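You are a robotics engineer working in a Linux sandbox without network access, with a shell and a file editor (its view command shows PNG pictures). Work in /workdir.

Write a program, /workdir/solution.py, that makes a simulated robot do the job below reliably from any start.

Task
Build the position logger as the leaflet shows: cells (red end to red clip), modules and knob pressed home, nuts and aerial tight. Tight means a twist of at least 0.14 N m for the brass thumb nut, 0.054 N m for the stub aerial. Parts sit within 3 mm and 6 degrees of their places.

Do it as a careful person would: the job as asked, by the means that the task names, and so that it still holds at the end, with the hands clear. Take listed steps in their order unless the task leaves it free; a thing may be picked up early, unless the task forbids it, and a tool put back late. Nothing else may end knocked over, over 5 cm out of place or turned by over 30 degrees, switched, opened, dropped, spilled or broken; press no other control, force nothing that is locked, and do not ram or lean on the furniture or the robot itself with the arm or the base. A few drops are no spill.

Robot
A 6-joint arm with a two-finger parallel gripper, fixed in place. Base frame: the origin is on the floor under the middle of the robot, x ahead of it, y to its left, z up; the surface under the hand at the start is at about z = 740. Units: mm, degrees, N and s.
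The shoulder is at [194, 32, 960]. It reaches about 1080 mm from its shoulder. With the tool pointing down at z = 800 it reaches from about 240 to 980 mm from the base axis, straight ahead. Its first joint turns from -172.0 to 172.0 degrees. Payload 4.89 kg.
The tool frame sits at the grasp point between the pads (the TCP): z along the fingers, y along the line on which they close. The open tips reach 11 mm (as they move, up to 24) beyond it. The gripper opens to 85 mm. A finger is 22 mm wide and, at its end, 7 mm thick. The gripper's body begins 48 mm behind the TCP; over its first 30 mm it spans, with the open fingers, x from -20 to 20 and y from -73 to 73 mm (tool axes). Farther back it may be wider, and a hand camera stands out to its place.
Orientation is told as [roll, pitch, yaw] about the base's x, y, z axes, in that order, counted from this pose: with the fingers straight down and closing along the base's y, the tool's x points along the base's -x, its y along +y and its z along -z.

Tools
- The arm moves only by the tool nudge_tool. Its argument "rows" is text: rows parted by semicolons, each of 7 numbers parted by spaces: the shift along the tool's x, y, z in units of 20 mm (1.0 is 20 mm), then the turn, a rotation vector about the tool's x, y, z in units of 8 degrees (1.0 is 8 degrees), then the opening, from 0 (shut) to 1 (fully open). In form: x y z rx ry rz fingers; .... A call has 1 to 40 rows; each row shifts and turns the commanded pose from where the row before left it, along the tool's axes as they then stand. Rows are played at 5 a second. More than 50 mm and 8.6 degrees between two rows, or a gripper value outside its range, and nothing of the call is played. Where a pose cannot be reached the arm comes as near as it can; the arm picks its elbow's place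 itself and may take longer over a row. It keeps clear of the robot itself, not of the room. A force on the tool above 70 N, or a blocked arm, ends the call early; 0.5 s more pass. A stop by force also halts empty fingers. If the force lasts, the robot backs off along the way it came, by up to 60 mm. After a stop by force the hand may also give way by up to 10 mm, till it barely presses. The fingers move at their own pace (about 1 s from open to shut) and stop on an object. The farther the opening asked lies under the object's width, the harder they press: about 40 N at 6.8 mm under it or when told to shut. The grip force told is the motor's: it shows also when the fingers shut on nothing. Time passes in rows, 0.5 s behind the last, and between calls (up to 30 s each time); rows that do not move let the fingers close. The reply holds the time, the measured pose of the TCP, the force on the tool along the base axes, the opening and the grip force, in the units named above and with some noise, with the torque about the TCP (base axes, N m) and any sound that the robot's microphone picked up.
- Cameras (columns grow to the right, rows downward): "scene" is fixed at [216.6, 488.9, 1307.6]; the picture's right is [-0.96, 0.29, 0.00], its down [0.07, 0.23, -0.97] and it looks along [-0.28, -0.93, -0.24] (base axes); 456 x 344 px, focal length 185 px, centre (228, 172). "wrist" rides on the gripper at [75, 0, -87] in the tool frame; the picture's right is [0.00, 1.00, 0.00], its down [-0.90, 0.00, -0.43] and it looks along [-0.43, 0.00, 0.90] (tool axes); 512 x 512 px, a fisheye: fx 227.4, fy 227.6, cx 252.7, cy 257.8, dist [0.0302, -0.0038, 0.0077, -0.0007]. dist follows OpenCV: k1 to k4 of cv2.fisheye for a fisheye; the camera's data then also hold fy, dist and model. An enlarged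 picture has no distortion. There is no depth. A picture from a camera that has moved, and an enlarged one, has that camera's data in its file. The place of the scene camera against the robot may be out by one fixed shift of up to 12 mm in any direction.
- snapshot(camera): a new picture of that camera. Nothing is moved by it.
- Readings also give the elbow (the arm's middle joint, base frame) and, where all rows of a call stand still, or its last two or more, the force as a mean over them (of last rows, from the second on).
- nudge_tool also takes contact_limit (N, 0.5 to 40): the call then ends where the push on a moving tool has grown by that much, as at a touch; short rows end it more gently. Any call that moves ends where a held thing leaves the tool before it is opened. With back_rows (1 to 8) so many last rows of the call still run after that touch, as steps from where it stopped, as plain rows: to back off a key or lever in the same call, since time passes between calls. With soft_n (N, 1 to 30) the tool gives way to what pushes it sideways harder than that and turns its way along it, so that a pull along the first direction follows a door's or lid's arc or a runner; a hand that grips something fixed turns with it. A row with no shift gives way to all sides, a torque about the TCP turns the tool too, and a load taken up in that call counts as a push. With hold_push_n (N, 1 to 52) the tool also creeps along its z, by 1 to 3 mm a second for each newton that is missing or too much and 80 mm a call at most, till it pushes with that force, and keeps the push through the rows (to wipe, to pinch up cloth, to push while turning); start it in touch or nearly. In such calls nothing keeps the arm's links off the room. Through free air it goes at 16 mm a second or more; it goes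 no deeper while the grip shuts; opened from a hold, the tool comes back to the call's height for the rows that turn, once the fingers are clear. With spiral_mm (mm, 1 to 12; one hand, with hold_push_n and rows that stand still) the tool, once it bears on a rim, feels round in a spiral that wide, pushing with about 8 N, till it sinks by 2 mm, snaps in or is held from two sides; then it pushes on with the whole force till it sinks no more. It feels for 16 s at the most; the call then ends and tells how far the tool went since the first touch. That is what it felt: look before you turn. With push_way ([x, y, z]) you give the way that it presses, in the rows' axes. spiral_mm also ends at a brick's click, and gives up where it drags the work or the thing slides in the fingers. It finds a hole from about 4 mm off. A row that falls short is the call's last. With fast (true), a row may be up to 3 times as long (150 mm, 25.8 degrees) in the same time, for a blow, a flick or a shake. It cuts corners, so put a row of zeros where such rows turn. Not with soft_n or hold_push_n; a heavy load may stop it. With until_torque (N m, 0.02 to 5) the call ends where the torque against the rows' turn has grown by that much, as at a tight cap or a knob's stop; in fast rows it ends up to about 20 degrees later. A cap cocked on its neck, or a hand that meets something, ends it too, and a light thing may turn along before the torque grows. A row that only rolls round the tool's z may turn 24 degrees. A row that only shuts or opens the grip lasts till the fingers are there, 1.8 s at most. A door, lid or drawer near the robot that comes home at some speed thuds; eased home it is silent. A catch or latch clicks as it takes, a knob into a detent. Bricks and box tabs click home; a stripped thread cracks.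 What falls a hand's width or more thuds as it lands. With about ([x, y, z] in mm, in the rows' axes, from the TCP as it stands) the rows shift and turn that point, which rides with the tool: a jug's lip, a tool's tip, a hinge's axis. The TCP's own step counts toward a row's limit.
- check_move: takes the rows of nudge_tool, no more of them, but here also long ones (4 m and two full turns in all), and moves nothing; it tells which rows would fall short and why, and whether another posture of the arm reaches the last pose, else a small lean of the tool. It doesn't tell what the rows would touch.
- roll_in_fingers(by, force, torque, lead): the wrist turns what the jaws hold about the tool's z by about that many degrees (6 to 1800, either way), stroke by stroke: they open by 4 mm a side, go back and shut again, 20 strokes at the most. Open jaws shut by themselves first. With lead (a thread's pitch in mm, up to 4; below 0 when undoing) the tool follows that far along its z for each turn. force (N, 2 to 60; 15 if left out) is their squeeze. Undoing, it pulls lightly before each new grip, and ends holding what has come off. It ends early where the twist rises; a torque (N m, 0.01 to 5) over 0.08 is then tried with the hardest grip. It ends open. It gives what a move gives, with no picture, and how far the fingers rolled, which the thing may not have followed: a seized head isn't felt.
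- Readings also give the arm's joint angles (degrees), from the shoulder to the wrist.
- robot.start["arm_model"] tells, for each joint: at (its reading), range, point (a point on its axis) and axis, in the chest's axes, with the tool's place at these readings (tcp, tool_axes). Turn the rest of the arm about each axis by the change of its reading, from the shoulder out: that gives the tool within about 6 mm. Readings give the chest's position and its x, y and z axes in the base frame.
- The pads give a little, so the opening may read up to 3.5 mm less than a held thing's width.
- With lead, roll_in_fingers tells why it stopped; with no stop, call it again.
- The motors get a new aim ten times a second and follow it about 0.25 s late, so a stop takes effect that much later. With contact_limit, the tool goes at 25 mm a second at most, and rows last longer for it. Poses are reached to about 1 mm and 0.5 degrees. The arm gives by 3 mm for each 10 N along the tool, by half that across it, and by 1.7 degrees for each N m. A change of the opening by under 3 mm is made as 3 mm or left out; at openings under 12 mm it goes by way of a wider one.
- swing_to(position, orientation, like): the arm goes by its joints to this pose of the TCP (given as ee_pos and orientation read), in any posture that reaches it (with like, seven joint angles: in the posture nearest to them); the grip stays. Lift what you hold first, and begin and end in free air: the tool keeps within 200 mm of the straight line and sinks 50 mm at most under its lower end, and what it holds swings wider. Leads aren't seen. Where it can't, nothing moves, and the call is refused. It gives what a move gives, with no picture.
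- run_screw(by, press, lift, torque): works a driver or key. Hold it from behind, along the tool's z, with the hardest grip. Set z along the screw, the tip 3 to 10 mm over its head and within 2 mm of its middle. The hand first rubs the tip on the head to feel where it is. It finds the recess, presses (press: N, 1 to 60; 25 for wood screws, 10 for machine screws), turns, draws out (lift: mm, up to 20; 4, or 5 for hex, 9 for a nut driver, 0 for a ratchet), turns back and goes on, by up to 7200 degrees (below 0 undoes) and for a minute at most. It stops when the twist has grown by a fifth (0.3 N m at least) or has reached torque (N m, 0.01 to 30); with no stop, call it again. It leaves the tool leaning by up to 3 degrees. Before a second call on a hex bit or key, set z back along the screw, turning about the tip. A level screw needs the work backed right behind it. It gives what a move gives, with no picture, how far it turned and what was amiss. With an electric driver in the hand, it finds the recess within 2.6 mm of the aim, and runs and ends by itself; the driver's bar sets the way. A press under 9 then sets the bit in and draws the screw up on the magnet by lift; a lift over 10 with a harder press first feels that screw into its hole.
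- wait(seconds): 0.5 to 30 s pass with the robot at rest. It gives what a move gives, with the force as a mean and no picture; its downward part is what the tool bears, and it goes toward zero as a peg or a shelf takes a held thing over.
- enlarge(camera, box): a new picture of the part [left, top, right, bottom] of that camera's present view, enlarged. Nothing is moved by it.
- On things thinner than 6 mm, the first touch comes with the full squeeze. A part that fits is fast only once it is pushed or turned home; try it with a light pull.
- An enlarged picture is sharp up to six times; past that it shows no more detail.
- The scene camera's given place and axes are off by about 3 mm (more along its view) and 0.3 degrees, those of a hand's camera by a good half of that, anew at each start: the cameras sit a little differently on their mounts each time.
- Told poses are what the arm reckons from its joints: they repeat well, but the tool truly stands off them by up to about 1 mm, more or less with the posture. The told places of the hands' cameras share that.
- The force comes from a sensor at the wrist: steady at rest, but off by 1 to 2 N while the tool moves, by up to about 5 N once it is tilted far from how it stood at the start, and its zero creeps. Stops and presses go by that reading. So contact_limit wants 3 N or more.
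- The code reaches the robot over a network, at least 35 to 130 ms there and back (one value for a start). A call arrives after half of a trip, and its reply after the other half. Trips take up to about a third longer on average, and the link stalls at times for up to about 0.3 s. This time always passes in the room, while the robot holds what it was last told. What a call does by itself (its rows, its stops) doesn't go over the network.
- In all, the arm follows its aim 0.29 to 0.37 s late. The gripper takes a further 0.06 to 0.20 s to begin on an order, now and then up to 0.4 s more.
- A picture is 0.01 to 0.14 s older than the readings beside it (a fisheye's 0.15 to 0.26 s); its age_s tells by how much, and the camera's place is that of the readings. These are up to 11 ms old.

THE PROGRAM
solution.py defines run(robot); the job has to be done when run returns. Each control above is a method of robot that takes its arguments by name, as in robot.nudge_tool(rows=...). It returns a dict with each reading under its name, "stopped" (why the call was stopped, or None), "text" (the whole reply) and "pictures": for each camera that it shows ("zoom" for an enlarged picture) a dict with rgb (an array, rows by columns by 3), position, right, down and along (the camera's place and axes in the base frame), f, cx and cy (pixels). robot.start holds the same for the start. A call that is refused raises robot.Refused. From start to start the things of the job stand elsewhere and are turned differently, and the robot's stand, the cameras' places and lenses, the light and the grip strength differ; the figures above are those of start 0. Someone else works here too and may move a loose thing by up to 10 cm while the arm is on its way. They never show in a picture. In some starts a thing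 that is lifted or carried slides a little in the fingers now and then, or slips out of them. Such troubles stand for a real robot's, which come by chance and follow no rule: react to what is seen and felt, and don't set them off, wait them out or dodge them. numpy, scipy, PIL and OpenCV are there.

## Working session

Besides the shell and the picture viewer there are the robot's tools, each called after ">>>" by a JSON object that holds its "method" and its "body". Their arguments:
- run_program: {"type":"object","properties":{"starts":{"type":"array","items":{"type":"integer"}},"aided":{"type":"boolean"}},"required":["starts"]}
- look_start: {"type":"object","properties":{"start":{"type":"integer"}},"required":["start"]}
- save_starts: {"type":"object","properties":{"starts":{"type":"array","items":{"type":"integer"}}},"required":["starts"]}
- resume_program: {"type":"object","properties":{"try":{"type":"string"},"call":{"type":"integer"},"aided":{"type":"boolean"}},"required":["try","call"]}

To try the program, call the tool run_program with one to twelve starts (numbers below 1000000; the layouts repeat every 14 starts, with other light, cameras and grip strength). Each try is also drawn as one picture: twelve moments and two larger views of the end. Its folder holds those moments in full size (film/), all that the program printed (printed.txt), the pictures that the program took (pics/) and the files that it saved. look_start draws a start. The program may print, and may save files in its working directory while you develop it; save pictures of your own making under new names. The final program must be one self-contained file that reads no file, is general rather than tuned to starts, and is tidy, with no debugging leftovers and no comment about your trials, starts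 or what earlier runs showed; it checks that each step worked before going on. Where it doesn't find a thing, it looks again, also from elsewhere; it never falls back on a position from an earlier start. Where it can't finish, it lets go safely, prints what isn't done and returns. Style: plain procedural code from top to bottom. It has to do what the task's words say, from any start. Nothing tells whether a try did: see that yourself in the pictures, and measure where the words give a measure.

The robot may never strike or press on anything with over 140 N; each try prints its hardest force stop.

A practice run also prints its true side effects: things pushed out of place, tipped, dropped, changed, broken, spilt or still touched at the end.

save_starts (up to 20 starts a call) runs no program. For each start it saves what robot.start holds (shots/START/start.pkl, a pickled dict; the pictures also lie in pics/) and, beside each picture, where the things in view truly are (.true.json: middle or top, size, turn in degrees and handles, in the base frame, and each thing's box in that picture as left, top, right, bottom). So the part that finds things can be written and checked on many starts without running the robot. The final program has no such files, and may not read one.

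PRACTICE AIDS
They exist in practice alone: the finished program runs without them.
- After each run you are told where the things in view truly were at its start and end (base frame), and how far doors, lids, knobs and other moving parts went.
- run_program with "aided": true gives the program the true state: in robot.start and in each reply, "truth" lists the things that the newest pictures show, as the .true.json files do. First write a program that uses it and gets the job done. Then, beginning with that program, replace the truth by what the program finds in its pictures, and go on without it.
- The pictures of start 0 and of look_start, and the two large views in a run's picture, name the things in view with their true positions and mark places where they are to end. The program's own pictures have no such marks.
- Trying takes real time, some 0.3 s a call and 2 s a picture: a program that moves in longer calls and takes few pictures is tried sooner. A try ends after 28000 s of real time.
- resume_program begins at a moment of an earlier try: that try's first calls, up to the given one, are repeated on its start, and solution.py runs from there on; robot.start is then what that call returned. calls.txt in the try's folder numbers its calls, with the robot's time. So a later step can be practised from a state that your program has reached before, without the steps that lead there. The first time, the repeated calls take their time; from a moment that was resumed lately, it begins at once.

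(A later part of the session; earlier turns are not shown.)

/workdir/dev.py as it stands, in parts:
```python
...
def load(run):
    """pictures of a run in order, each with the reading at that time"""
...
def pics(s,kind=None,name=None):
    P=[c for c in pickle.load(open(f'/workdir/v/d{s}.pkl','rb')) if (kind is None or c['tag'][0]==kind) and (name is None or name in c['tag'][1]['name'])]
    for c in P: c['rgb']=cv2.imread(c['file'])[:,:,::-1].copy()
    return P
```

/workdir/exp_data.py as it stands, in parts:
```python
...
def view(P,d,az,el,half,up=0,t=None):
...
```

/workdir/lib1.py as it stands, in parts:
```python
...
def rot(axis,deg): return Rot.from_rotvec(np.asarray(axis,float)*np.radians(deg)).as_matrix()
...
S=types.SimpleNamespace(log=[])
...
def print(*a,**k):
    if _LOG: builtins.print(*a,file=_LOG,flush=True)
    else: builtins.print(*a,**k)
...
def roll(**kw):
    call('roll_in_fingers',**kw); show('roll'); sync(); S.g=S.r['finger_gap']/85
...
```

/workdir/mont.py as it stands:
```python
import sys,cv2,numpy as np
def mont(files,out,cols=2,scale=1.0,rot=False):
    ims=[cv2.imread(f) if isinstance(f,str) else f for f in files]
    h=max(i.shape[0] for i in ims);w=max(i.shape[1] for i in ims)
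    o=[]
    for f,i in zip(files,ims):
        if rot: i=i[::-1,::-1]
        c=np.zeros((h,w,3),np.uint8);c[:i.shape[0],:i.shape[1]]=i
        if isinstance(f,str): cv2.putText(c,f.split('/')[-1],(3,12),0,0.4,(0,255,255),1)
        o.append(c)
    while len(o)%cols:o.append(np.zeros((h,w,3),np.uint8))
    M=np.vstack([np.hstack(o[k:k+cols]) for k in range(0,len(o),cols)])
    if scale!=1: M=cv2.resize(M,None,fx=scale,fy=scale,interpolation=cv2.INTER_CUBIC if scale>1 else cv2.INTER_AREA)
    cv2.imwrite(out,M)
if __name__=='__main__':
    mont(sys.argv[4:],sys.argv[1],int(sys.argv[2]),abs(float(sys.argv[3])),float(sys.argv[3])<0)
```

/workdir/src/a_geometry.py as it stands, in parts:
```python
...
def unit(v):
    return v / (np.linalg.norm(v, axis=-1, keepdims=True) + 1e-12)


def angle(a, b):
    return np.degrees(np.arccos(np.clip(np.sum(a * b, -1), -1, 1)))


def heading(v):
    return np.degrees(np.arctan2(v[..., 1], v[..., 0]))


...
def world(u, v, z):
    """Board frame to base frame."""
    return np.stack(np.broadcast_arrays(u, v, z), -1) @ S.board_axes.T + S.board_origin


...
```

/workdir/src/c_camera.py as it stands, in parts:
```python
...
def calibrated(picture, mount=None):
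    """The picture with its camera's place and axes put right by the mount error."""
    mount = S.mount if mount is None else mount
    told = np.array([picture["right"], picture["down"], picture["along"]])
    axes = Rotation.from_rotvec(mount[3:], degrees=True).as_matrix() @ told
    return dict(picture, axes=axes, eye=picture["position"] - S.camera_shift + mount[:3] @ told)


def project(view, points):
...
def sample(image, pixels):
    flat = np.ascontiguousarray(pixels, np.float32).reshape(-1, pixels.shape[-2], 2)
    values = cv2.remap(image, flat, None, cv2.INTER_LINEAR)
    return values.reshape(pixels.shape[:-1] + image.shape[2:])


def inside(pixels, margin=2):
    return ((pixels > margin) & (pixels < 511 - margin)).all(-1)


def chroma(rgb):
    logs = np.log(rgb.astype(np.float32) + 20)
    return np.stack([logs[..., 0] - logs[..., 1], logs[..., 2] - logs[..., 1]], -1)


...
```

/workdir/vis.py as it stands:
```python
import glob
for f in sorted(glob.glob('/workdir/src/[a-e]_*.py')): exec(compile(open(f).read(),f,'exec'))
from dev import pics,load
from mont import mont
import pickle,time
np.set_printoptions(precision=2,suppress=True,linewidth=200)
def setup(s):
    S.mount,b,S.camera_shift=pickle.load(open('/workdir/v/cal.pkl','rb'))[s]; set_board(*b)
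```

```bash
cd /workdir; cat > src/d_models.py <<'E'
# ---------------------------------------------------------------- what the parts look like
# Colour where the tray shows as (150, 150, 150), darkest and brightest shade, gloss.
PAINTS = {
    "teal": ((2, 135, 125), 0.4, 1.2, 0.2),
    "blue": ((2, 80, 185), 0.35, 1.2, 0.15),
    "red": ((195, 28, 16), 0.35, 1.2, 0.3),
    "yellow": ((215, 175, 20), 0.45, 1.2, 0.15),
    "purple": ((105, 32, 150), 0.45, 1.2, 0.2),
    "white": ((200, 198, 195), 0.75, 1.3, 0.0),
    "shaded": ((150, 148, 145), 0.45, 1.4, 0.0),
    "tan": ((205, 158, 128), 0.5, 1.2, 0.05),
    "black": ((20, 18, 19), 0.3, 1.6, 0.12),
    "hole": ((60, 55, 48), 0.1, 1.5, 0.0),
    "rim": ((165, 150, 85), 0.4, 1.3, 0.05),
    "metal": ((160, 160, 160), 0.4, 1.7, 0.0),
    "brass": ((165, 120, 25), 0.4, 1.6, 0.25),
}


def box(x, y, z0, z1, width, depth, top, side=None, bottom=None, turn=0):
    corners = np.array([[1, -1], [1, 1], [-1, 1], [-1, -1]]) * [width / 2, depth / 2]
    return corners @ rot(Z, turn)[:2, :2].T + [x, y], z0, z1, top, side or top, bottom or side or top


def rod(x, y, z0, z1, diameter, top, side=None, bottom=None):
    corners = rot(Z, np.arange(0, 360, 18))[:, :2, 0] * diameter / 2 * 1.006
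    return corners + [x, y], z0, z1, top, side or top, bottom or side or top


def module(name, plug, label, *fittings):
    _, _, width, depth, colour = PADS[name]
    solids = [box(0, 0, 10, 11.6, width, depth, colour, "rim", colour), box(0, 0, 0, 10, plug, 5.6, "black"),
              box(0, -3.2, 0.5, 8.5, 3.6, 0.8, "black"), *fittings]
    return solids + [box(0, 2.1 - depth / 2, 11.6, 11.62, label, 2.6, colour + " white")] * (label > 0)


SOLIDS = {
    "radio": module("radio", 15.5, 11.5, box(-0.8, 2.5, 11.6, 14.6, 16, 13, "metal"), rod(10.2, 6, 11.6, 13.6, 2.6, "brass")),
    "receiver": module("receiver", 18, 0, box(0, 0, 11.6, 15.6, 22, 22, "tan"), box(0, 0, 15.6, 15.62, 18, 18, "white metal"),
                       rod(1.5, 1, 15.62, 15.9, 2.4, "metal")),
    "compass": module("compass", 13, 14.5, box(-0.3, 2.8, 11.6, 12.5, 4.2, 4.2, "black"), box(5.9, 7.2, 11.6, 12.6, 1.6, 2.9, "black")),
    "controller": module("controller", 26, 25, box(-20.6, 0, 11.6, 14.3, 6, 7.6, "metal"), box(2.2, 1.9, 11.6, 12.5, 6.8, 6.8, "black", turn=45),
                         box(-8.8, 2.5, 11.6, 13.1, 3.2, 4.2, "metal black"), box(14.5, 2.5, 11.6, 13.1, 3.2, 4.2, "metal black")),
    "encoder": module("encoder", 20.6, 18, box(0, 0, 11.6, 18, 12, 12, "metal"), rod(0, 0, 18, 22, 7, "metal"), rod(0, 0, 22, 39, 6, "metal")),
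    "screen": module("screen", 23, 15, box(0, 2.3, 11.6, 13.4, 34, 23, "black metal", "black"), box(0, -8.1, 13.4, 13.42, 15, 2.1, "brass")),
    "charger": module("charger", 15.5, 16.6, box(0, 9.5, 11.6, 14.3, 7.4, 6, "metal"), box(0, -0.2, 11.6, 13.1, 5, 4, "black")),
    "cell": [rod(0, 0, 0, 57, 18, "yellow", "yellow", "metal"), rod(0, 0, 57, 64.5, 18.2, "red")],
    "pillar": [rod(0, 0, 0, 24, 10, "white", "shaded", "white"), rod(0, 0, 24, 24.02, 5.4, "hole"), rod(0, 0, -0.02, 0, 5.4, "hole")],
    "nut": [rod(0, 0, 5, 14, 18.6, "brass"), rod(0, 0, 0, 5, 10, "brass"), rod(0, 0, 14, 14.02, 4.6, "hole"), rod(0, 0, -0.02, 0, 4.6, "hole")],
    "knob": [rod(0, 0, 0, 16, 17, "black"), rod(0, 0, 16, 16.02, 13.5, "metal")],
    "aerial": [rod(0, 0, 0, 10, 13, "brass"), rod(0, 0, 10, 58, 9, "black")],
}


def directions(count):
    """Unit vectors spread evenly over the sphere."""
    z = np.linspace(1, -1, count)
    turn = np.arange(count) * np.pi * (3 - np.sqrt(5))
    return np.stack([np.sqrt(1 - z * z) * np.cos(turn), np.sqrt(1 - z * z) * np.sin(turn), z], 1)


def build_model(solids):
    """Sample points on the faces and edges of a set of prisms."""
    rng = np.random.default_rng(0)
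    faces, edges, hulls = [], [], []
    for corners, z0, z1, top, side, bottom in solids:
        low, high = (np.c_[corners, np.full(len(corners), z)] for z in (z0, z1))
        sides = np.roll(low, -1, 0) - low
        outward = unit(np.cross(sides, Z))
        hulls.append((np.r_[outward, [Z, -Z]], np.r_[(outward * low).sum(1), z1, -z0]))
        patches = [(ring.mean(0), ring[i] - ring.mean(0), sides[i], 0.5, normal, paint)
                   for ring, normal, paint in ((high, Z, top), (low, -Z, bottom)) for i in range(len(low))]
        lines = []
        for i in range(len(low)):
            if z1 - z0 > 0.5:
                patches.append((low[i], sides[i], (z1 - z0) * Z, 1, outward[i], side))
                lines += [(high[i], sides[i], outward[i], Z, False), (low[i], sides[i], outward[i], -Z, False),
                          (low[i], (z1 - z0) * Z, outward[i], outward[i - 1], len(low) > 4)]
            else:
                lines.append((high[i], sides[i], Z, Z, False) if z0 > 0 else (low[i], sides[i], -Z, -Z, False))
        for start, a, b, share, normal, paint in patches:
            area = np.linalg.norm(np.cross(a, b)) * share
            count = int(area / 1.5 + rng.random())
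            s, t = (np.arange(count) + rng.random()) / max(count, 1), (np.arange(count) * 0.618034 + rng.random()) % 1
            s, t = (s, t) if share == 1 else (np.sqrt(s), np.sqrt(s) * t)
            faces += [(start + i * a + j * b, normal, paint) for i, j in zip(s, t)]
        for start, line, first, second, smooth in lines:
            count = int(np.linalg.norm(line) / 0.7 + rng.random())
            edges += [(start + (i + 0.5) / count * line, unit(line), first, second, smooth) for i in range(count)]
    corners = np.concatenate([np.c_[s[0], np.full(len(s[0]), z)] for s in solids for z in s[1:3]])
    model = types.SimpleNamespace(hulls=hulls, corners=corners, middle=Z * corners[:, 2].max() / 2, round=len(solids[0][0]) > 4)
    model.radius = np.linalg.norm(corners - model.middle, axis=1).max()
    model.points, model.normals, paints = map(np.array, zip(*faces))
    model.paints, model.paint = np.unique(paints, return_inverse=True)
    model.edges, model.tangents, model.first, model.second, model.smooth = map(np.array, zip(*edges))
    model.sights = directions(300)
    model.faces_seen, model.edges_seen = map(np.array, zip(*(visible(model, d) for d in model.sights)))
    return model


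def visible(model, sight):
    """How much of each face sample, and which edge samples, show from the direction sight."""
    first, second = model.first @ sight > 0, model.second @ sight > 0
    weights = np.r_[np.maximum(model.normals @ sight, 0), np.where(model.smooth, first ^ second, first | second)]
    front = np.flatnonzero(weights)
    starts = np.r_[model.points + 0.005 * model.normals, model.edges + 0.05 * (model.first + model.second)][front]
    for normals, levels in model.hulls:
        rate = normals @ sight + 1e-9
        reach = (levels - starts @ normals.T) / rate
        weights[front[np.maximum(reach[:, rate < 0].max(1), 0) < reach[:, rate > 0].min(1)]] = 0
    weights = weights.astype(np.float32)
    return weights[:len(model.points)], weights[len(model.points):] * np.linalg.norm(np.cross(model.tangents, sight), axis=1)


def colour_bins(rgb):
    """Index of each colour in a table over two chromas and the brightness."""
    light = np.log(rgb.max(-1).astype(np.float32) + 20)
    cells = np.concatenate([chroma(rgb) * 12 + 28, (light[..., None] - 3) * 7], -1)
    return np.ravel_multi_index(np.moveaxis(cells.astype(int), -1, 0), (56, 56, 20), mode="clip")


def colour_table(rgb, blur):
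    counts = np.bincount(colour_bins(rgb).ravel(), minlength=56 * 56 * 20).reshape(56, 56, 20)
    return ndimage.gaussian_filter((counts / counts.sum()).astype(np.float32), blur).ravel()


def paint_table(colour, darkest, brightest, gloss):
    """How likely each colour is on a paint, in any shade, gloss and light thrown up by the blue table."""
    shade, shine, tint = np.random.default_rng(0).random((3, 20000, 1))
    rgb = np.array(colour) * (darkest + (brightest - darkest) * shade) * (1 - tint**6 * [0.55, 0.3, 0])
    return colour_table(np.minimum(rgb + 400 * gloss * shine**5, 255), 0.9)


E
cat > src/e_fit.py <<'E'
# ---------------------------------------------------------------- measuring a part's pose
def balanced(rgb):
    """Colours as they would be with a neutral tray of brightness 150."""
    rgb = rgb * S.white_balance
    return np.minimum(rgb * (150 / max(np.median(rgb.max(-1)), 100)), 255).astype(np.float32)


def clear_of_fingers(view, pixels):
    x, y = np.moveaxis((pixels - [view["cx"], view["cy"]]) / view["f"], -1, 0)
    return inside(pixels) & ((y < 0.15) | (abs(x) < 0.23) & (y < 0.42))


def evidence(view, model, middle, span, masked=True):
    """A patch of the view round middle: how well each spot suits each paint, and its edges."""
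    if "table" not in view:
        view["colours"] = balanced(view["rgb"])
    along = unit(middle - view["eye"])
    right = unit(np.cross(view["axes"][1], along))
    axes = np.array([right, np.cross(along, right), along])
    distance = np.linalg.norm(middle - view["eye"])
    step = max(0.25, distance / view["f"] * 0.8)
    offsets = np.arange(-int(span / step), int(span / step) + 1) * step
    pixels = project(view, middle + offsets[:, None] * axes[0] + offsets[:, None, None] * axes[1])
    valid = clear_of_fingers(view, pixels) if masked else inside(pixels)
    valid[[0, -1]] = valid[:, [0, -1]] = False
    rgb = sample(view["colours"], pixels)

    whole = view["colours"][::4, ::4]
    far = np.linalg.norm(np.moveaxis(np.mgrid[:512:4, :512:4][::-1], 0, -1) - project(view, middle), axis=-1)
    around = whole[far > min((model.radius + 2) * view["f"] / distance, 230)]
    background = colour_table(np.concatenate([around, around, around * 0.75, around * 0.5]), 0.7) + 3e-6
    bins = colour_bins(rgb)
    ratios = [np.mean([S.paints[p] for p in mix.split()], 0) / background for mix in model.paints]
    layers = [np.clip(np.log(ratio + 0.1), -2, 2.5).astype(np.float32)[bins] for ratio in ratios]

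    logs = cv2.GaussianBlur(np.log(rgb + 30), (0, 0), 0.8)
    gx, gy = (cv2.Sobel(logs, cv2.CV_32F, *order) / 8 for order in ((1, 0), (0, 1)))
    cos, sin = (gx * gx - gy * gy).sum(-1), (2 * gx * gy).sum(-1)
    power = np.hypot(cos, sin) + 1e-9
    strength = power / (cv2.dilate(power, np.ones((5, 5))) + 0.002)
    layers += [cos / power * strength, sin / power * strength]
    solid = cv2.erode(valid.astype(np.uint8), np.ones((5, 5)))
    return types.SimpleNamespace(eye=view["eye"], axes=axes, f=distance / step, step=step, size=len(offsets),
                                 layers=np.array(layers) * solid, cover=valid.mean())


def blurred(patch, blur):
    """The patch's layers as one flat array, softened over blur mm."""
    layers = np.array([cv2.GaussianBlur(layer, (0, 0), blur / patch.step) for layer in patch.layers])
    layers[-2:] *= np.hypot(1, blur / patch.step)
    layers[-2:] /= np.maximum(np.hypot(*layers[-2:]), 1)
    return layers.ravel()


def scorer(model, patches, blur, thin, near=None):
    """A function that scores many poses of the model's middle against the patches.

    It uses one in thin of the samples. With near, they show as they do in that pose."""
    maps = [blurred(patch, blur) for patch in patches]
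    exact = [near and visible(model, unit(patch.eye - near[1]) @ near[0]) for patch in patches]

    def score(axes, middles, parts=False):
        total = np.zeros((4, len(axes)))
        for patch, flat, seen in zip(patches, maps, exact):
            if seen:
                faces, edges = (np.flatnonzero(weights)[::thin] for weights in seen)
                face_weights, edge_weights = seen[0][faces], seen[1][edges]
            else:
                faces = edges = slice(None, None, thin)
                sight = (np.einsum("hi,hij->hj", patch.eye - middles, axes) @ model.sights.T).argmax(1)
                face_weights, edge_weights = model.faces_seen[:, faces][sight], model.edges_seen[:, edges][sight]
            turn = (patch.axes @ axes).astype(np.float32).transpose(1, 0, 2)
            shift = ((middles - patch.eye) @ patch.axes.T).astype(np.float32).T[..., None]

            def spots(points):
                x, y, z = turn @ (points - model.middle).T.astype(np.float32) + shift
                column, row = (np.clip(a / z * np.float32(patch.f) + patch.size / 2, 0, patch.size - 1).astype(np.int32) for a in (x, y))
                return row * patch.size + column

            area = patch.size**2
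            total[0] += (flat[spots(model.points[faces]) + model.paint[faces] * area] * face_weights).sum(1)
            tx, ty = turn[:2] @ model.tangents[edges].T.astype(np.float32)
            at = spots(model.edges[edges]) + len(model.paints) * area
            match = (flat[at] * (ty * ty - tx * tx) - flat[at + area] * 2 * tx * ty) / (tx * tx + ty * ty + 1e-6)
            total[1] += (match * edge_weights).sum(1)
            total[2] += face_weights.sum(-1)
            total[3] += edge_weights.sum(-1)
        return total if parts else (total[0] + 4 * (total[1] - 0.25 * total[3])) * thin / len(patches)

    return score


def climb(model, score, axes, middles, spread, rounds, children, freedom=np.eye(6)):
    """Improves many poses at once by trying small random changes along the rows of freedom."""
    rng = np.random.default_rng(len(axes))
    best = score(axes, middles)
    for size in np.geomspace(spread, spread / 3, rounds):
        steps = rng.normal(size=(len(axes), children, len(freedom))) * size @ freedom
        turns = Rotation.from_rotvec(steps[..., 3:].reshape(-1, 3) * 1.5 / model.radius).as_matrix()
        new_axes = turns.reshape(len(axes), children, 3, 3) @ axes[:, None]
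        new_middles = middles[:, None] + steps[..., :3]
        scores = score(new_axes.reshape(-1, 3, 3), new_middles.reshape(-1, 3)).reshape(len(axes), children)
        pick = np.arange(len(axes)), scores.argmax(1)
        gain = scores[pick] > best
        axes = np.where(gain[:, None, None], new_axes[pick], axes)
        middles = np.where(gain[:, None], new_middles[pick], middles)
        best = np.maximum(best, scores[pick])
    order = np.argsort(-best)
    return axes[order], middles[order], best[order]


def distinct(model, axes, middles, count):
    """The first count poses that differ from each other."""
    kept = []
    columns = slice(2, 3) if model.round else slice(0, 3)
    for i in range(len(axes)):
        if all(abs(axes[i] - axes[j])[:, columns].max() > 0.25 or np.linalg.norm(middles[i] - middles[j]) > 4 for j in kept):
            kept.append(i)
        if len(kept) == count:
            break
    return axes[kept], middles[kept]


def polish(model, patches, axes, middle, freedom=np.eye(6)):
    """The exact pose near a rough one, by a cloud of trials that shrinks round the best."""
    rng = np.random.default_rng(1)
    spread = np.eye(len(freedom)) * 0.6
    for blur, thin in ((0.6, 3), (0.3, 2)):
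        score = scorer(model, patches, blur, thin, (axes, middle))
        for _ in range(7):
            trials = rng.normal(size=(90, len(freedom))) @ spread
            steps = trials @ freedom
            turns = Rotation.from_rotvec(steps[:, 3:] * 1.5 / model.radius).as_matrix()
            best = np.argsort(-score(turns @ axes, middle + steps[:, :3]))[:15]
            step = steps[best].mean(0)
            axes, middle = Rotation.from_rotvec(step[3:] * 1.5 / model.radius).as_matrix() @ axes, middle + step[:3]
            spread = np.linalg.cholesky(0.6 * trials[best].T @ trials[best] / 15 + 0.3 * spread.T @ spread).T
    score = scorer(model, patches, 0.3, 1, (axes, middle))
    colour, edge, area, length = score(axes[None], middle[None], True)[:, 0]
    return types.SimpleNamespace(axes=axes, middle=middle, origin=middle - axes @ model.middle, colour=colour / area,
                                 edge=edge / length, score=score(axes[None], middle[None])[0])


def frames(ups):
    """Rotations whose z axes are ups, with level y axes."""
    level = unit(np.cross(Z, ups) + 1e-6 * Y)
    return np.stack([np.cross(level, ups), level, ups], -1)


def measure(kind, views, middle, thorough=True):
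    """The pose of a part of this kind near middle that suits the views best."""
    model = S.models[kind]
    patches = [evidence(view, model, middle, model.radius + 14) for view in views]
    axes = frames(directions(200 if model.round else 110))
    if not model.round:
        axes = (axes[:, None] @ rot(Z, np.arange(0, 360, 15))).reshape(-1, 3, 3)

    grid = middle + np.mgrid[-10:11:2, -10:11:2, -10:11:2].reshape(3, -1).T
    weight = 0
    for patch in patches:
        like = cv2.GaussianBlur(np.maximum(patch.layers[:-2].max(0), 0), (0, 0), model.radius / 2.5 / patch.step)
        local = (grid - patch.eye) @ patch.axes.T
        weight = weight + sample(like, local[:, :2] / local[:, 2:] * patch.f + patch.size // 2)
    starts = np.array([grid[weight.argmax()], middle])
    if model.round:
        starts = np.r_[starts, starts[0] + 4 * directions(12)]
    sights = (np.einsum("vi,hij->hvj", [unit(p.eye - middle) for p in patches], axes) @ model.sights.T).argmax(-1)
    centres = model.faces_seen @ (model.points - model.middle) / model.faces_seen.sum(1, keepdims=True)
    middles = (starts[:, None] - np.einsum("hij,hj->hi", axes, centres[sights].mean(1))).reshape(-1, 3)
    axes = np.tile(axes, (len(starts), 1, 1))

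    score = scorer(model, patches, 1.8, max(len(model.points) // 150, 1) | 1)
    order = np.argsort(-score(axes, middles))[:160 if thorough else 50]
    axes, middles, _ = climb(model, score, axes[order], middles[order], 2.0, 7, 8)
    score = scorer(model, patches, 0.9, max(len(model.points) // 300, 1) | 1)
    axes, middles, _ = climb(model, score, *distinct(model, axes, middles, 16 if thorough else 6), 1.2, 8, 20)
    if model.round:
        twins, pivot = rot(X, [0, 180]), model.middle
    else:
        twins, pivot = np.r_[rot(Z, [0, 90, 180, 270]), rot(Z, [0, 90, 180, 270]) @ rot(X, 180)], 10.8 * Z
    shifts = (twins - np.eye(3)) @ (model.middle - pivot) @ axes[0].T
    axes, middles = np.r_[axes[:4], axes[0] @ twins], np.r_[middles[:4], middles[0] + shifts]
    axes, middles, _ = climb(model, score, axes, middles, 0.8, 6, 20)
    poses = [polish(model, patches, *pose) for pose in zip(*distinct(model, axes, middles, 4 if thorough else 1))]
    poses.sort(key=lambda pose: -pose.score)
    rivals = [p.score for p in poses if abs(p.axes - poses[0].axes)[:, 2 if model.round else 0].max() > 0.6]
    poses[0].kind, poses[0].lead = kind, poses[0].score - max(rivals, default=0)
    return poses[0]


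E
cat >> vis.py <<'E'
def prep():
    S.paints={k:paint_table(*v) for k,v in PAINTS.items()}
    class M(dict):
        def __missing__(self,k): self[k]=build_model(SOLIDS[k]); return self[k]
    S.models=M()
prep()
_setup=setup
def setup(s):
    _setup(s); c=calibrated(pics(s,'board')[0]); u,v=np.meshgrid(np.arange(-20,130,3.),np.arange(-130,-90,3.))
    m=np.median(sample(c['rgb'],project(c,world(u,v,750))).reshape(-1,3),0); S.white_balance=m.mean()/m
def kind_of(n): return [k for k in SOLIDS if k in n][0]
def draw(view,pose,half=None,size=300,kind=None):
    m=S.models[kind or pose.kind]; c=project(view,pose.middle); half=half or (m.radius+5)*view['f']/np.linalg.norm(pose.middle-view['eye']); k=size/2/half
    im=cv2.warpAffine(view['rgb'][:,:,::-1].copy(),np.array([[k,0,size/2-k*c[0]],[0,k,size/2-k*c[1]]]),(size,size),flags=cv2.INTER_CUBIC)
    e=visible(m,unit(view['eye']-pose.middle)@pose.axes)[1]>0
    for p in (project(view,m.edges[e]@pose.axes.T+pose.origin)-c)*k+size/2: cv2.circle(im,(int(p[0]*4),int(p[1]*4)),3,(255,0,255),-1,cv2.LINE_AA,2)
    return im
def groups(s,name):
    P=pics(s,'part',name); return [(P[i]['tag'][1],[calibrated(p) for p in P[i:i+3]]) for i in range(0,len(P),3)]
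E
cat > t9.py <<'E'
from vis import *
import sys
out={};o=[]
rng=np.random.default_rng(0)
for name in sys.argv[1].split(','):
  t0=time.time(); m=S.models[name]; print(name,len(m.points),len(m.edges),'%.1f'%(time.time()-t0))
  for s in [int(a) for a in sys.argv[2:]] or range(14):
    setup(s)
    for t,V in groups(s,name):
        t0=time.time(); p=measure(name,V,np.array(t['centre'])+rng.normal(size=3)*2)
        tilt=angle(p.axes[:,2],Z); yaw=heading(p.axes[:,2] if name=='cell' else p.axes[:,0]); dy=(yaw-t['yaw']+180)%360-180
        bad=abs(p.middle-t['centre']).max()>2 or (name!='cell' and abs(tilt-t['tilt'])>3 and not(name=='pillar' and abs(180-tilt-t['tilt'])<3)) or (not m.round and abs(dy)>4)
        if bad or len(sys.argv)>2: print(s,'BAD' if bad else '',p.middle-t['centre'],'tilt %.1f/%d dyaw %.1f'%(tilt,t['tilt'],dy),'score %.0f lead %.0f col %.2f edge %.2f'%(p.score,p.lead,p.colour,p.edge),'%.1fs'%(time.time()-t0)); o+=[draw(v,p) for v in V]
        out.setdefault(name,[]).append((s,t,p))
  R=out.get(name)
  if R:
    print(name,len(R),'col',np.percentile([r[2].colour for r in R],[0,50]),'edge',np.percentile([r[2].edge for r in R],[0,50]),'lead',np.percentile([r[2].lead for r in R],[0,50]),'tilt0',np.percentile([angle(r[2].axes[:,2],Z) for r in R if r[1]['tilt']==0]or[0],[50,100]))
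    if len(sys.argv)==2: pickle.dump(R,open(f'v/fit_{name}.pkl','wb'))
if o: mont(o[:24],'v/a.png',6)
E
python3 t9.py radio,receiver,compass,controller,encoder,screen,charger 5
```

```text
radio 1765 842 0.1
5  [ 0.07 -0.06  1.41] tilt 0.5/0 dyaw -0.6 score 721 lead 455 col 0.42 edge 0.68 0.4s
radio 1 col [0.42 0.42] edge [0.68 0.68] lead [455.05 455.05] tilt0 [0.51 0.51]
receiver 2831 960 0.2
5  [0.03 0.16 0.83] tilt 0.1/0 dyaw 0.0 score 1397 lead 15 col 2.04 edge 0.56 0.4s
receiver 1 col [2.04 2.04] edge [0.56 0.56] lead [15.21 15.21] tilt0 [0.05 0.05]
compass 1169 617 0.1
5  [-0.18 -1.12  0.83] tilt 0.3/0 dyaw -0.2 score 645 lead 242 col 1.06 edge 0.59 0.3s
compass 1 col [1.06 1.06] edge [0.59 0.59] lead [241.64 241.64] tilt0 [0.28 0.28]
controller 2497 1070 0.2
5  [ 0.02 -0.57  0.1 ] tilt 52.4/51 dyaw -0.4 score 1021 lead 445 col 1.68 edge 0.42 0.4s
controller 1 col [1.68 1.68] edge [0.42 0.42] lead [445.23 445.23] tilt0 [0. 0.]
encoder 2317 1528 0.2
5  [0.27 0.29 0.27] tilt 109.0/109 dyaw 2.5 score 419 lead 11 col 0.39 edge 0.45 0.4s
encoder 1 col [0.39 0.39] edge [0.45 0.45] lead [11.44 11.44] tilt0 [0. 0.]
screen 3561 1127 0.2
5  [-0.64 -0.14  0.71] tilt 58.6/58 dyaw -0.1 score 495 lead 397 col -0.22 edge 0.60 0.4s
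screen 1 col [-0.22 -0.22] edge [0.6 0.6] lead [396.53 396.53] tilt0 [0. 0.]
charger 1461 730 0.1
5  [ 0.36 -0.59  1.42] tilt 70.9/71 dyaw 0.2 score 249 lead 35 col 0.10 edge 0.47 0.3s
charger 1 col [0.1 0.1] edge [0.47 0.47] lead [35.03 35.03] tilt0 [0. 0.]
```

View /workdir/v/a.png

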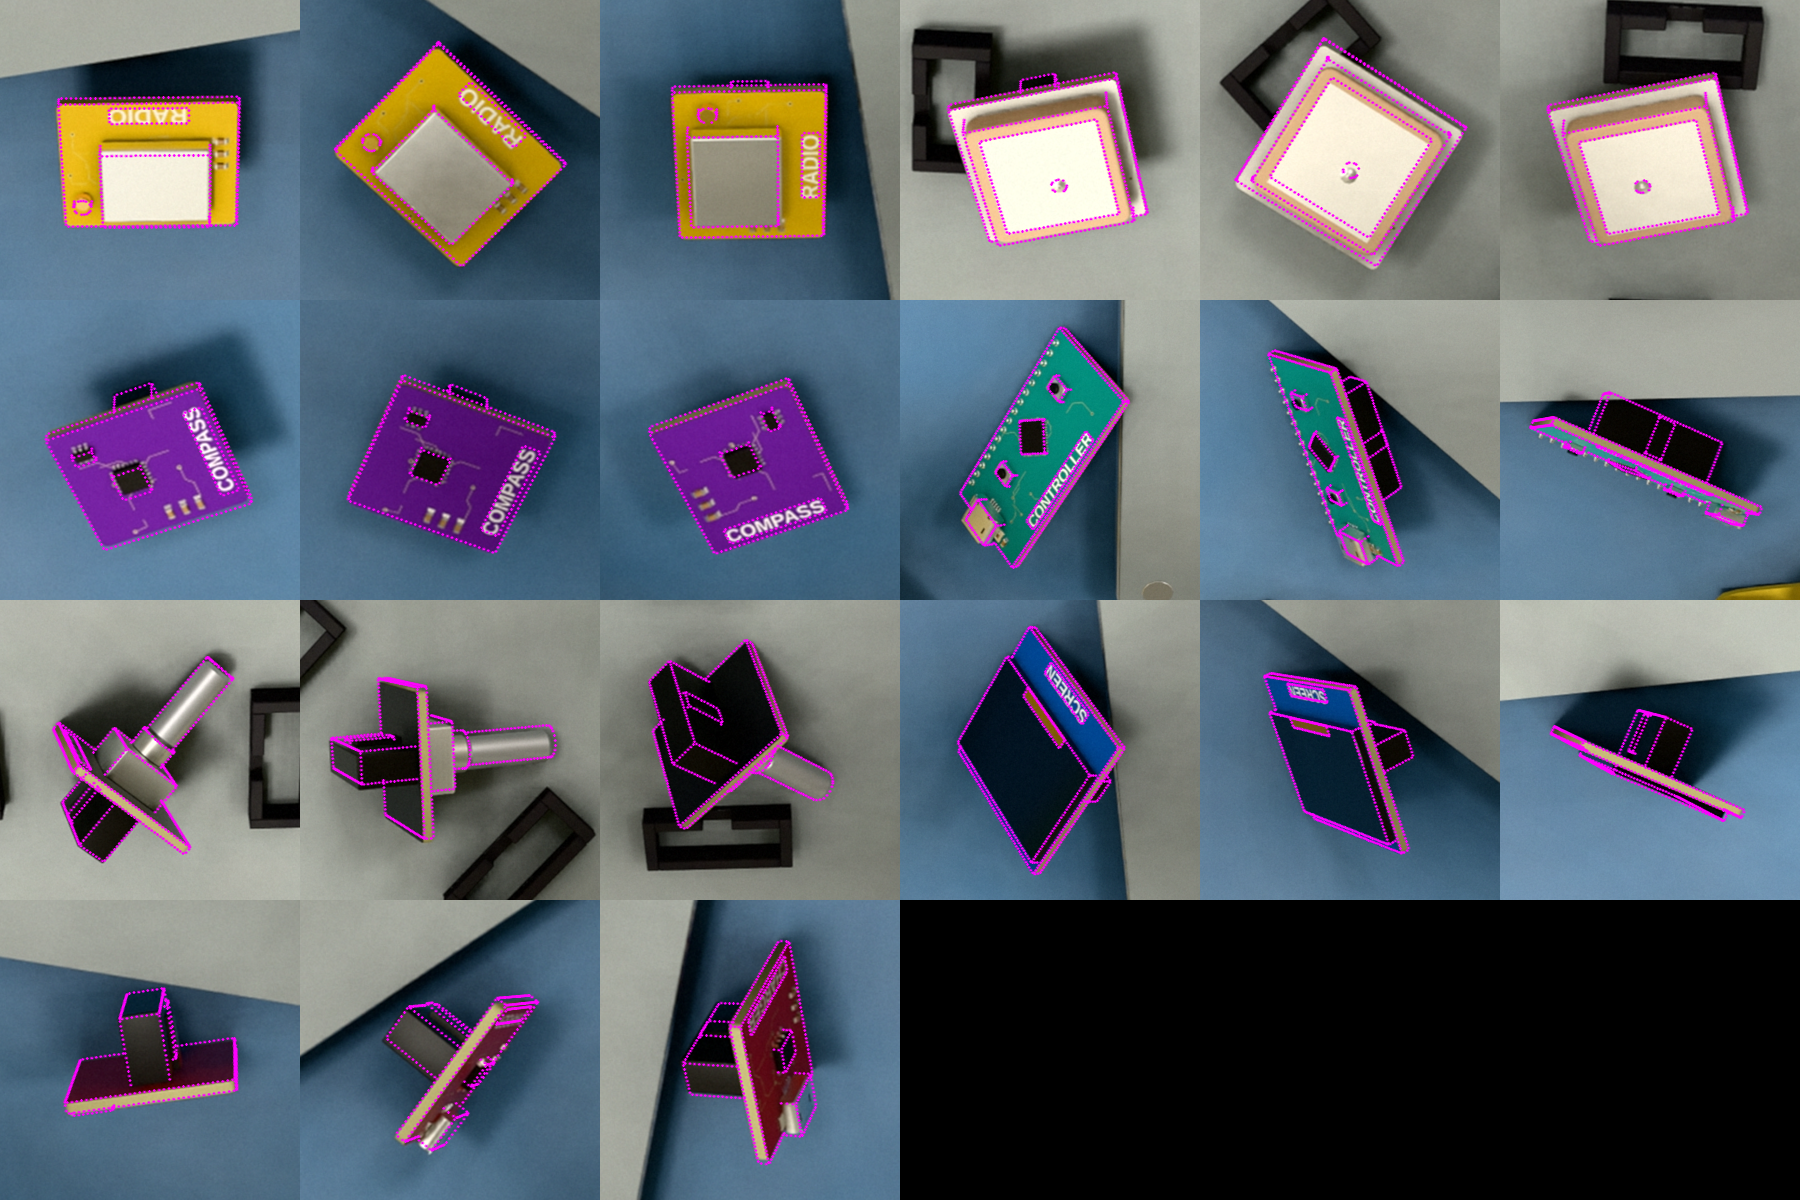

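```bash
cd /workdir; time python3 t9.py radio,receiver,compass,controller,encoder,screen,charger,cell,pillar,nut,knob,aerial
```

```text
radio 1765 842 0.1
6 BAD [-0.34 -0.2   2.27] tilt 1.0/0 dyaw 0.6 score 263 lead 275 col -0.33 edge 0.53 0.4s
radio 14 col [-0.33  0.16] edge [0.53 0.66] lead [170.98 362.74] tilt0 [0.76 1.1 ]
receiver 2831 960 0.2
1 BAD [ 0.53 -0.27  0.06] tilt 51.0/51 dyaw -179.5 score 682 lead 10 col 0.76 edge 0.55 0.4s
2 BAD [0.38 0.44 0.82] tilt 0.6/0 dyaw -179.3 score 1322 lead 0 col 1.55 edge 0.64 0.4s
6 BAD [-0.22 -0.13  2.09] tilt 0.3/0 dyaw -0.4 score 1408 lead 9 col 1.93 edge 0.60 0.4s
receiver 14 col [0.76 1.91] edge [0.55 0.62] lead [0.5 6.2] tilt0 [0.36 1.11]
compass 1169 617 0.1
compass 14 col [-0.33  1.42] edge [0.53 0.6 ] lead [162.57 223.18] tilt0 [0.57 1.49]
controller 2497 1070 0.2
6 BAD [-0.67 -0.2   2.25] tilt 0.1/0 dyaw -0.5 score 1552 lead 689 col 1.72 edge 0.53 0.4s
controller 14 col [0.3  1.79] edge [0.41 0.53] lead [322.73 733.62] tilt0 [0.54 1.05]
encoder 2317 1528 0.2
3 BAD [ 0.16 -0.65  0.08] tilt 109.2/109 dyaw 179.0 score 239 lead 13 col -0.09 edge 0.45 0.4s
4 BAD [-0.2   0.44 -0.89] tilt 109.2/109 dyaw -177.8 score 305 lead 1 col -0.13 edge 0.50 0.4s
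8 BAD [ 0.36  0.56 -0.33] tilt 109.1/109 dyaw -179.7 score 24 lead 9 col -1.03 edge 0.55 0.4s
9 BAD [-0.    0.09  0.17] tilt 109.3/109 dyaw -179.2 score 441 lead 7 col 0.38 edge 0.49 0.4s
encoder 14 col [-1.32  0.24] edge [0.45 0.51] lead [ 0.71 23.43] tilt0 [0. 0.]
screen 3561 1127 0.2
5 BAD [  5.51  -0.69 -13.3 ] tilt 120.5/58 dyaw 11.7 score -305 lead 43 col -0.77 edge 0.19 0.5s
6 BAD [-0.39 -0.58  2.32] tilt 0.4/0 dyaw -0.1 score 674 lead 727 col -0.20 edge 0.64 0.5s
screen 14 col [-0.86  0.98] edge [0.19 0.67] lead [  43.14 1073.46] tilt0 [0.63 1.09]
charger 1461 730 0.1
6 BAD [-0.31  0.    2.32] tilt 0.4/0 dyaw -0.2 score 126 lead 188 col -0.79 edge 0.57 0.3s
charger 14 col [-0.95  0.02] edge [0.47 0.58] lead [ 15.95 234.56] tilt0 [0.53 1.18]
cell 3132 2164 0.1
cell 28 col [0.29 1.37] edge [0.54 0.61] lead [453.49 689.15] tilt0 [89.33 90.17]
pillar 675 824 0.1
pillar 56 col [0.32 1.04] edge [0.43 0.48] lead [ 0.03 14.06] tilt0 [178.5  179.77]
nut 971 692 0.1
0 BAD [ 1.26 -3.46 -0.6 ] tilt 149.7/90 dyaw -141.7 score 341 lead 4 col 1.49 edge 0.30 0.2s
1 BAD [ 0.25 -0.19 -5.93] tilt 4.1/180 dyaw -158.4 score 140 lead 6 col 0.04 edge 0.48 0.2s
1 BAD [0.29 0.74 0.31] tilt 1.7/5 dyaw 12.2 score 251 lead 87 col 0.50 edge 0.51 0.2s
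1 BAD [-2.79  1.44 -1.44] tilt 39.9/90 dyaw -28.0 score 127 lead 21 col 0.35 edge 0.34 0.2s
5 BAD [0.69 0.96 0.22] tilt 4.0/0 dyaw -99.8 score 395 lead 85 col 1.10 edge 0.54 0.2s
8 BAD [-1.57 -0.53 -1.14] tilt 123.1/90 dyaw -135.0 score -6 lead 4 col -0.28 edge 0.32 0.2s
12 BAD [-0.97  0.26 -0.39] tilt 3.7/0 dyaw -1.3 score 347 lead 74 col 0.97 edge 0.50 0.2s
nut 43 col [-0.28  0.43] edge [0.3  0.54] lead [ 3.98 90.06] tilt0 [1.18 4.04]
knob 1066 670 0.1
knob 1 col [0.96 0.96] edge [0.49 0.49] lead [331.07 331.07] tilt0 [1.62 1.62]
aerial 1449 1855 0.1
real	1m25.:00s
user	2m8.764s
sys	0m1.106s
```

```bash
cd /workdir; cat > t10.py <<'E'
from vis import *
C={}
for name in 'radio,receiver,compass,controller,encoder,screen,charger,cell,pillar,nut,knob'.split(','):
    m=S.models[name]; R=pickle.load(open(f'v/fit_{name}.pkl','rb'))
    from scipy.spatial import cKDTree
    far=cKDTree(m.edges[~m.smooth]).query(m.points)[0]>0.6
    last=None
    for s,t,p in R:
        if p.edge<0.4: continue
        if s!=last: setup(s); G=groups(s,name); last=s
        V=[g[1] for g in G if g[0]==t][0]
        for v in V:
            w=visible(m,unit(v['eye']-p.middle)@p.axes)[0]
            k=far&(w>0.3)&(np.random.rand(len(w))<w)
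            col=sample(balanced(v['rgb']),project(v,m.points[k]@p.axes.T+p.origin))
            for i,n in enumerate(m.paints):
                if ' ' not in n or n=='black metal' or n=='white metal': C.setdefault((n if n not in('yellow','red','white') else n+'/'+name),[]).append(col[m.paint[k]==i])
C={k:np.concatenate(v) for k,v in C.items()}
pickle.dump(C,open('v/colours.pkl','wb'))
o=[]
for k,c in C.items():
    if len(c)<20: continue
    c=c[np.random.permutation(len(c))[:6000]]
    ch=chroma(c); l=np.log(c.max(-1)+20)
    im=np.full((300,600,3),110,np.uint8)
    for g in range(-2,3):
        cv2.line(im,(150+60*g,0),(150+60*g,300),(130,130,130)); cv2.line(im,(0,150+60*g),(300,150+60*g),(130,130,130))
    ax=int(np.argmax(abs(ch).mean(0)))
    for (a,b),L,cc in zip(ch,l,c):
        cv2.circle(im,(int(150+a*60),int(150-b*60)),1,tuple(map(int,cc[::-1])),-1); cv2.circle(im,(int(450+(a,b)[ax]*60),int(300-(L-3)*110)),1,tuple(map(int,cc[::-1])),-1)
    cv2.putText(im,k,(2,14),0,.55,(255,255,255)); o.append(im)
    q=np.argsort(c.max(-1)); print(k,len(c),[np.median(c[q[int(len(c)*a):int(len(c)*b)]],0).astype(int).tolist() for a,b in((.02,.08),(.2,.3),(.45,.55),(.7,.8),(.93,.99))])
mont(o,'v/a.png',3)
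E
python3 t10.py
```

```text
black 6000 [[3, 2, 1], [11, 10, 5], [21, 17, 10], [31, 25, 19], [69, 62, 54]]
brass 6000 [[71, 68, 8], [134, 100, 6], [163, 121, 12], [213, 164, 37], [254, 204, 79]]
metal 6000 [[81, 79, 73], [125, 120, 120], [160, 152, 142], [199, 187, 182], [247, 240, 245]]
rim 1534 [[59, 57, 29], [89, 83, 47], [118, 110, 66], [162, 150, 97], [217, 201, 137]]
yellow/radio 4684 [[154, 121, 5], [189, 148, 8], [206, 160, 4], [219, 171, 10], [238, 185, 6]]
tan 2334 [[106, 81, 55], [161, 126, 94], [206, 162, 125], [220, 174, 138], [236, 186, 147]]
white/receiver 1515 [[114, 103, 89], [154, 141, 131], [187, 174, 165], [208, 195, 186], [230, 216, 207]]
white metal 6000 [[202, 193, 185], [225, 216, 210], [236, 226, 222], [253, 240, 233], [255, 249, 241]]
purple 6000 [[90, 15, 129], [101, 23, 146], [106, 27, 153], [110, 30, 159], [118, 29, 170]]
teal 6000 [[6, 114, 105], [4, 129, 119], [5, 137, 127], [5, 145, 134], [98, 161, 149]]
black metal 6000 [[4, 1, 4], [8, 4, 6], [15, 10, 8], [23, 15, 8], [32, 29, 21]]
blue 3956 [[1, 56, 124], [0, 70, 156], [1, 76, 170], [1, 81, 181], [1, 90, 199]]
red/charger 6000 [[136, 30, 18], [171, 23, 2], [184, 28, 7], [194, 29, 6], [206, 39, 18]]
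red/cell 6000 [[102, 22, 9], [171, 35, 11], [207, 38, 14], [227, 48, 27], [251, 86, 76]]
yellow/cell 6000 [[143, 124, 19], [202, 174, 19], [225, 194, 29], [243, 210, 53], [255, 228, 67]]
hole 2147 [[0, 0, 0], [25, 8, 0], [54, 46, 24], [72, 63, 42], [106, 96, 78]]
shaded 6000 [[85, 81, 70], [115, 109, 97], [153, 145, 133], [189, 178, 163], [238, 224, 209]]
white/pillar 2318 [[188, 176, 159], [215, 202, 185], [230, 217, 201], [245, 230, 213], [255, 247, 230]]
```

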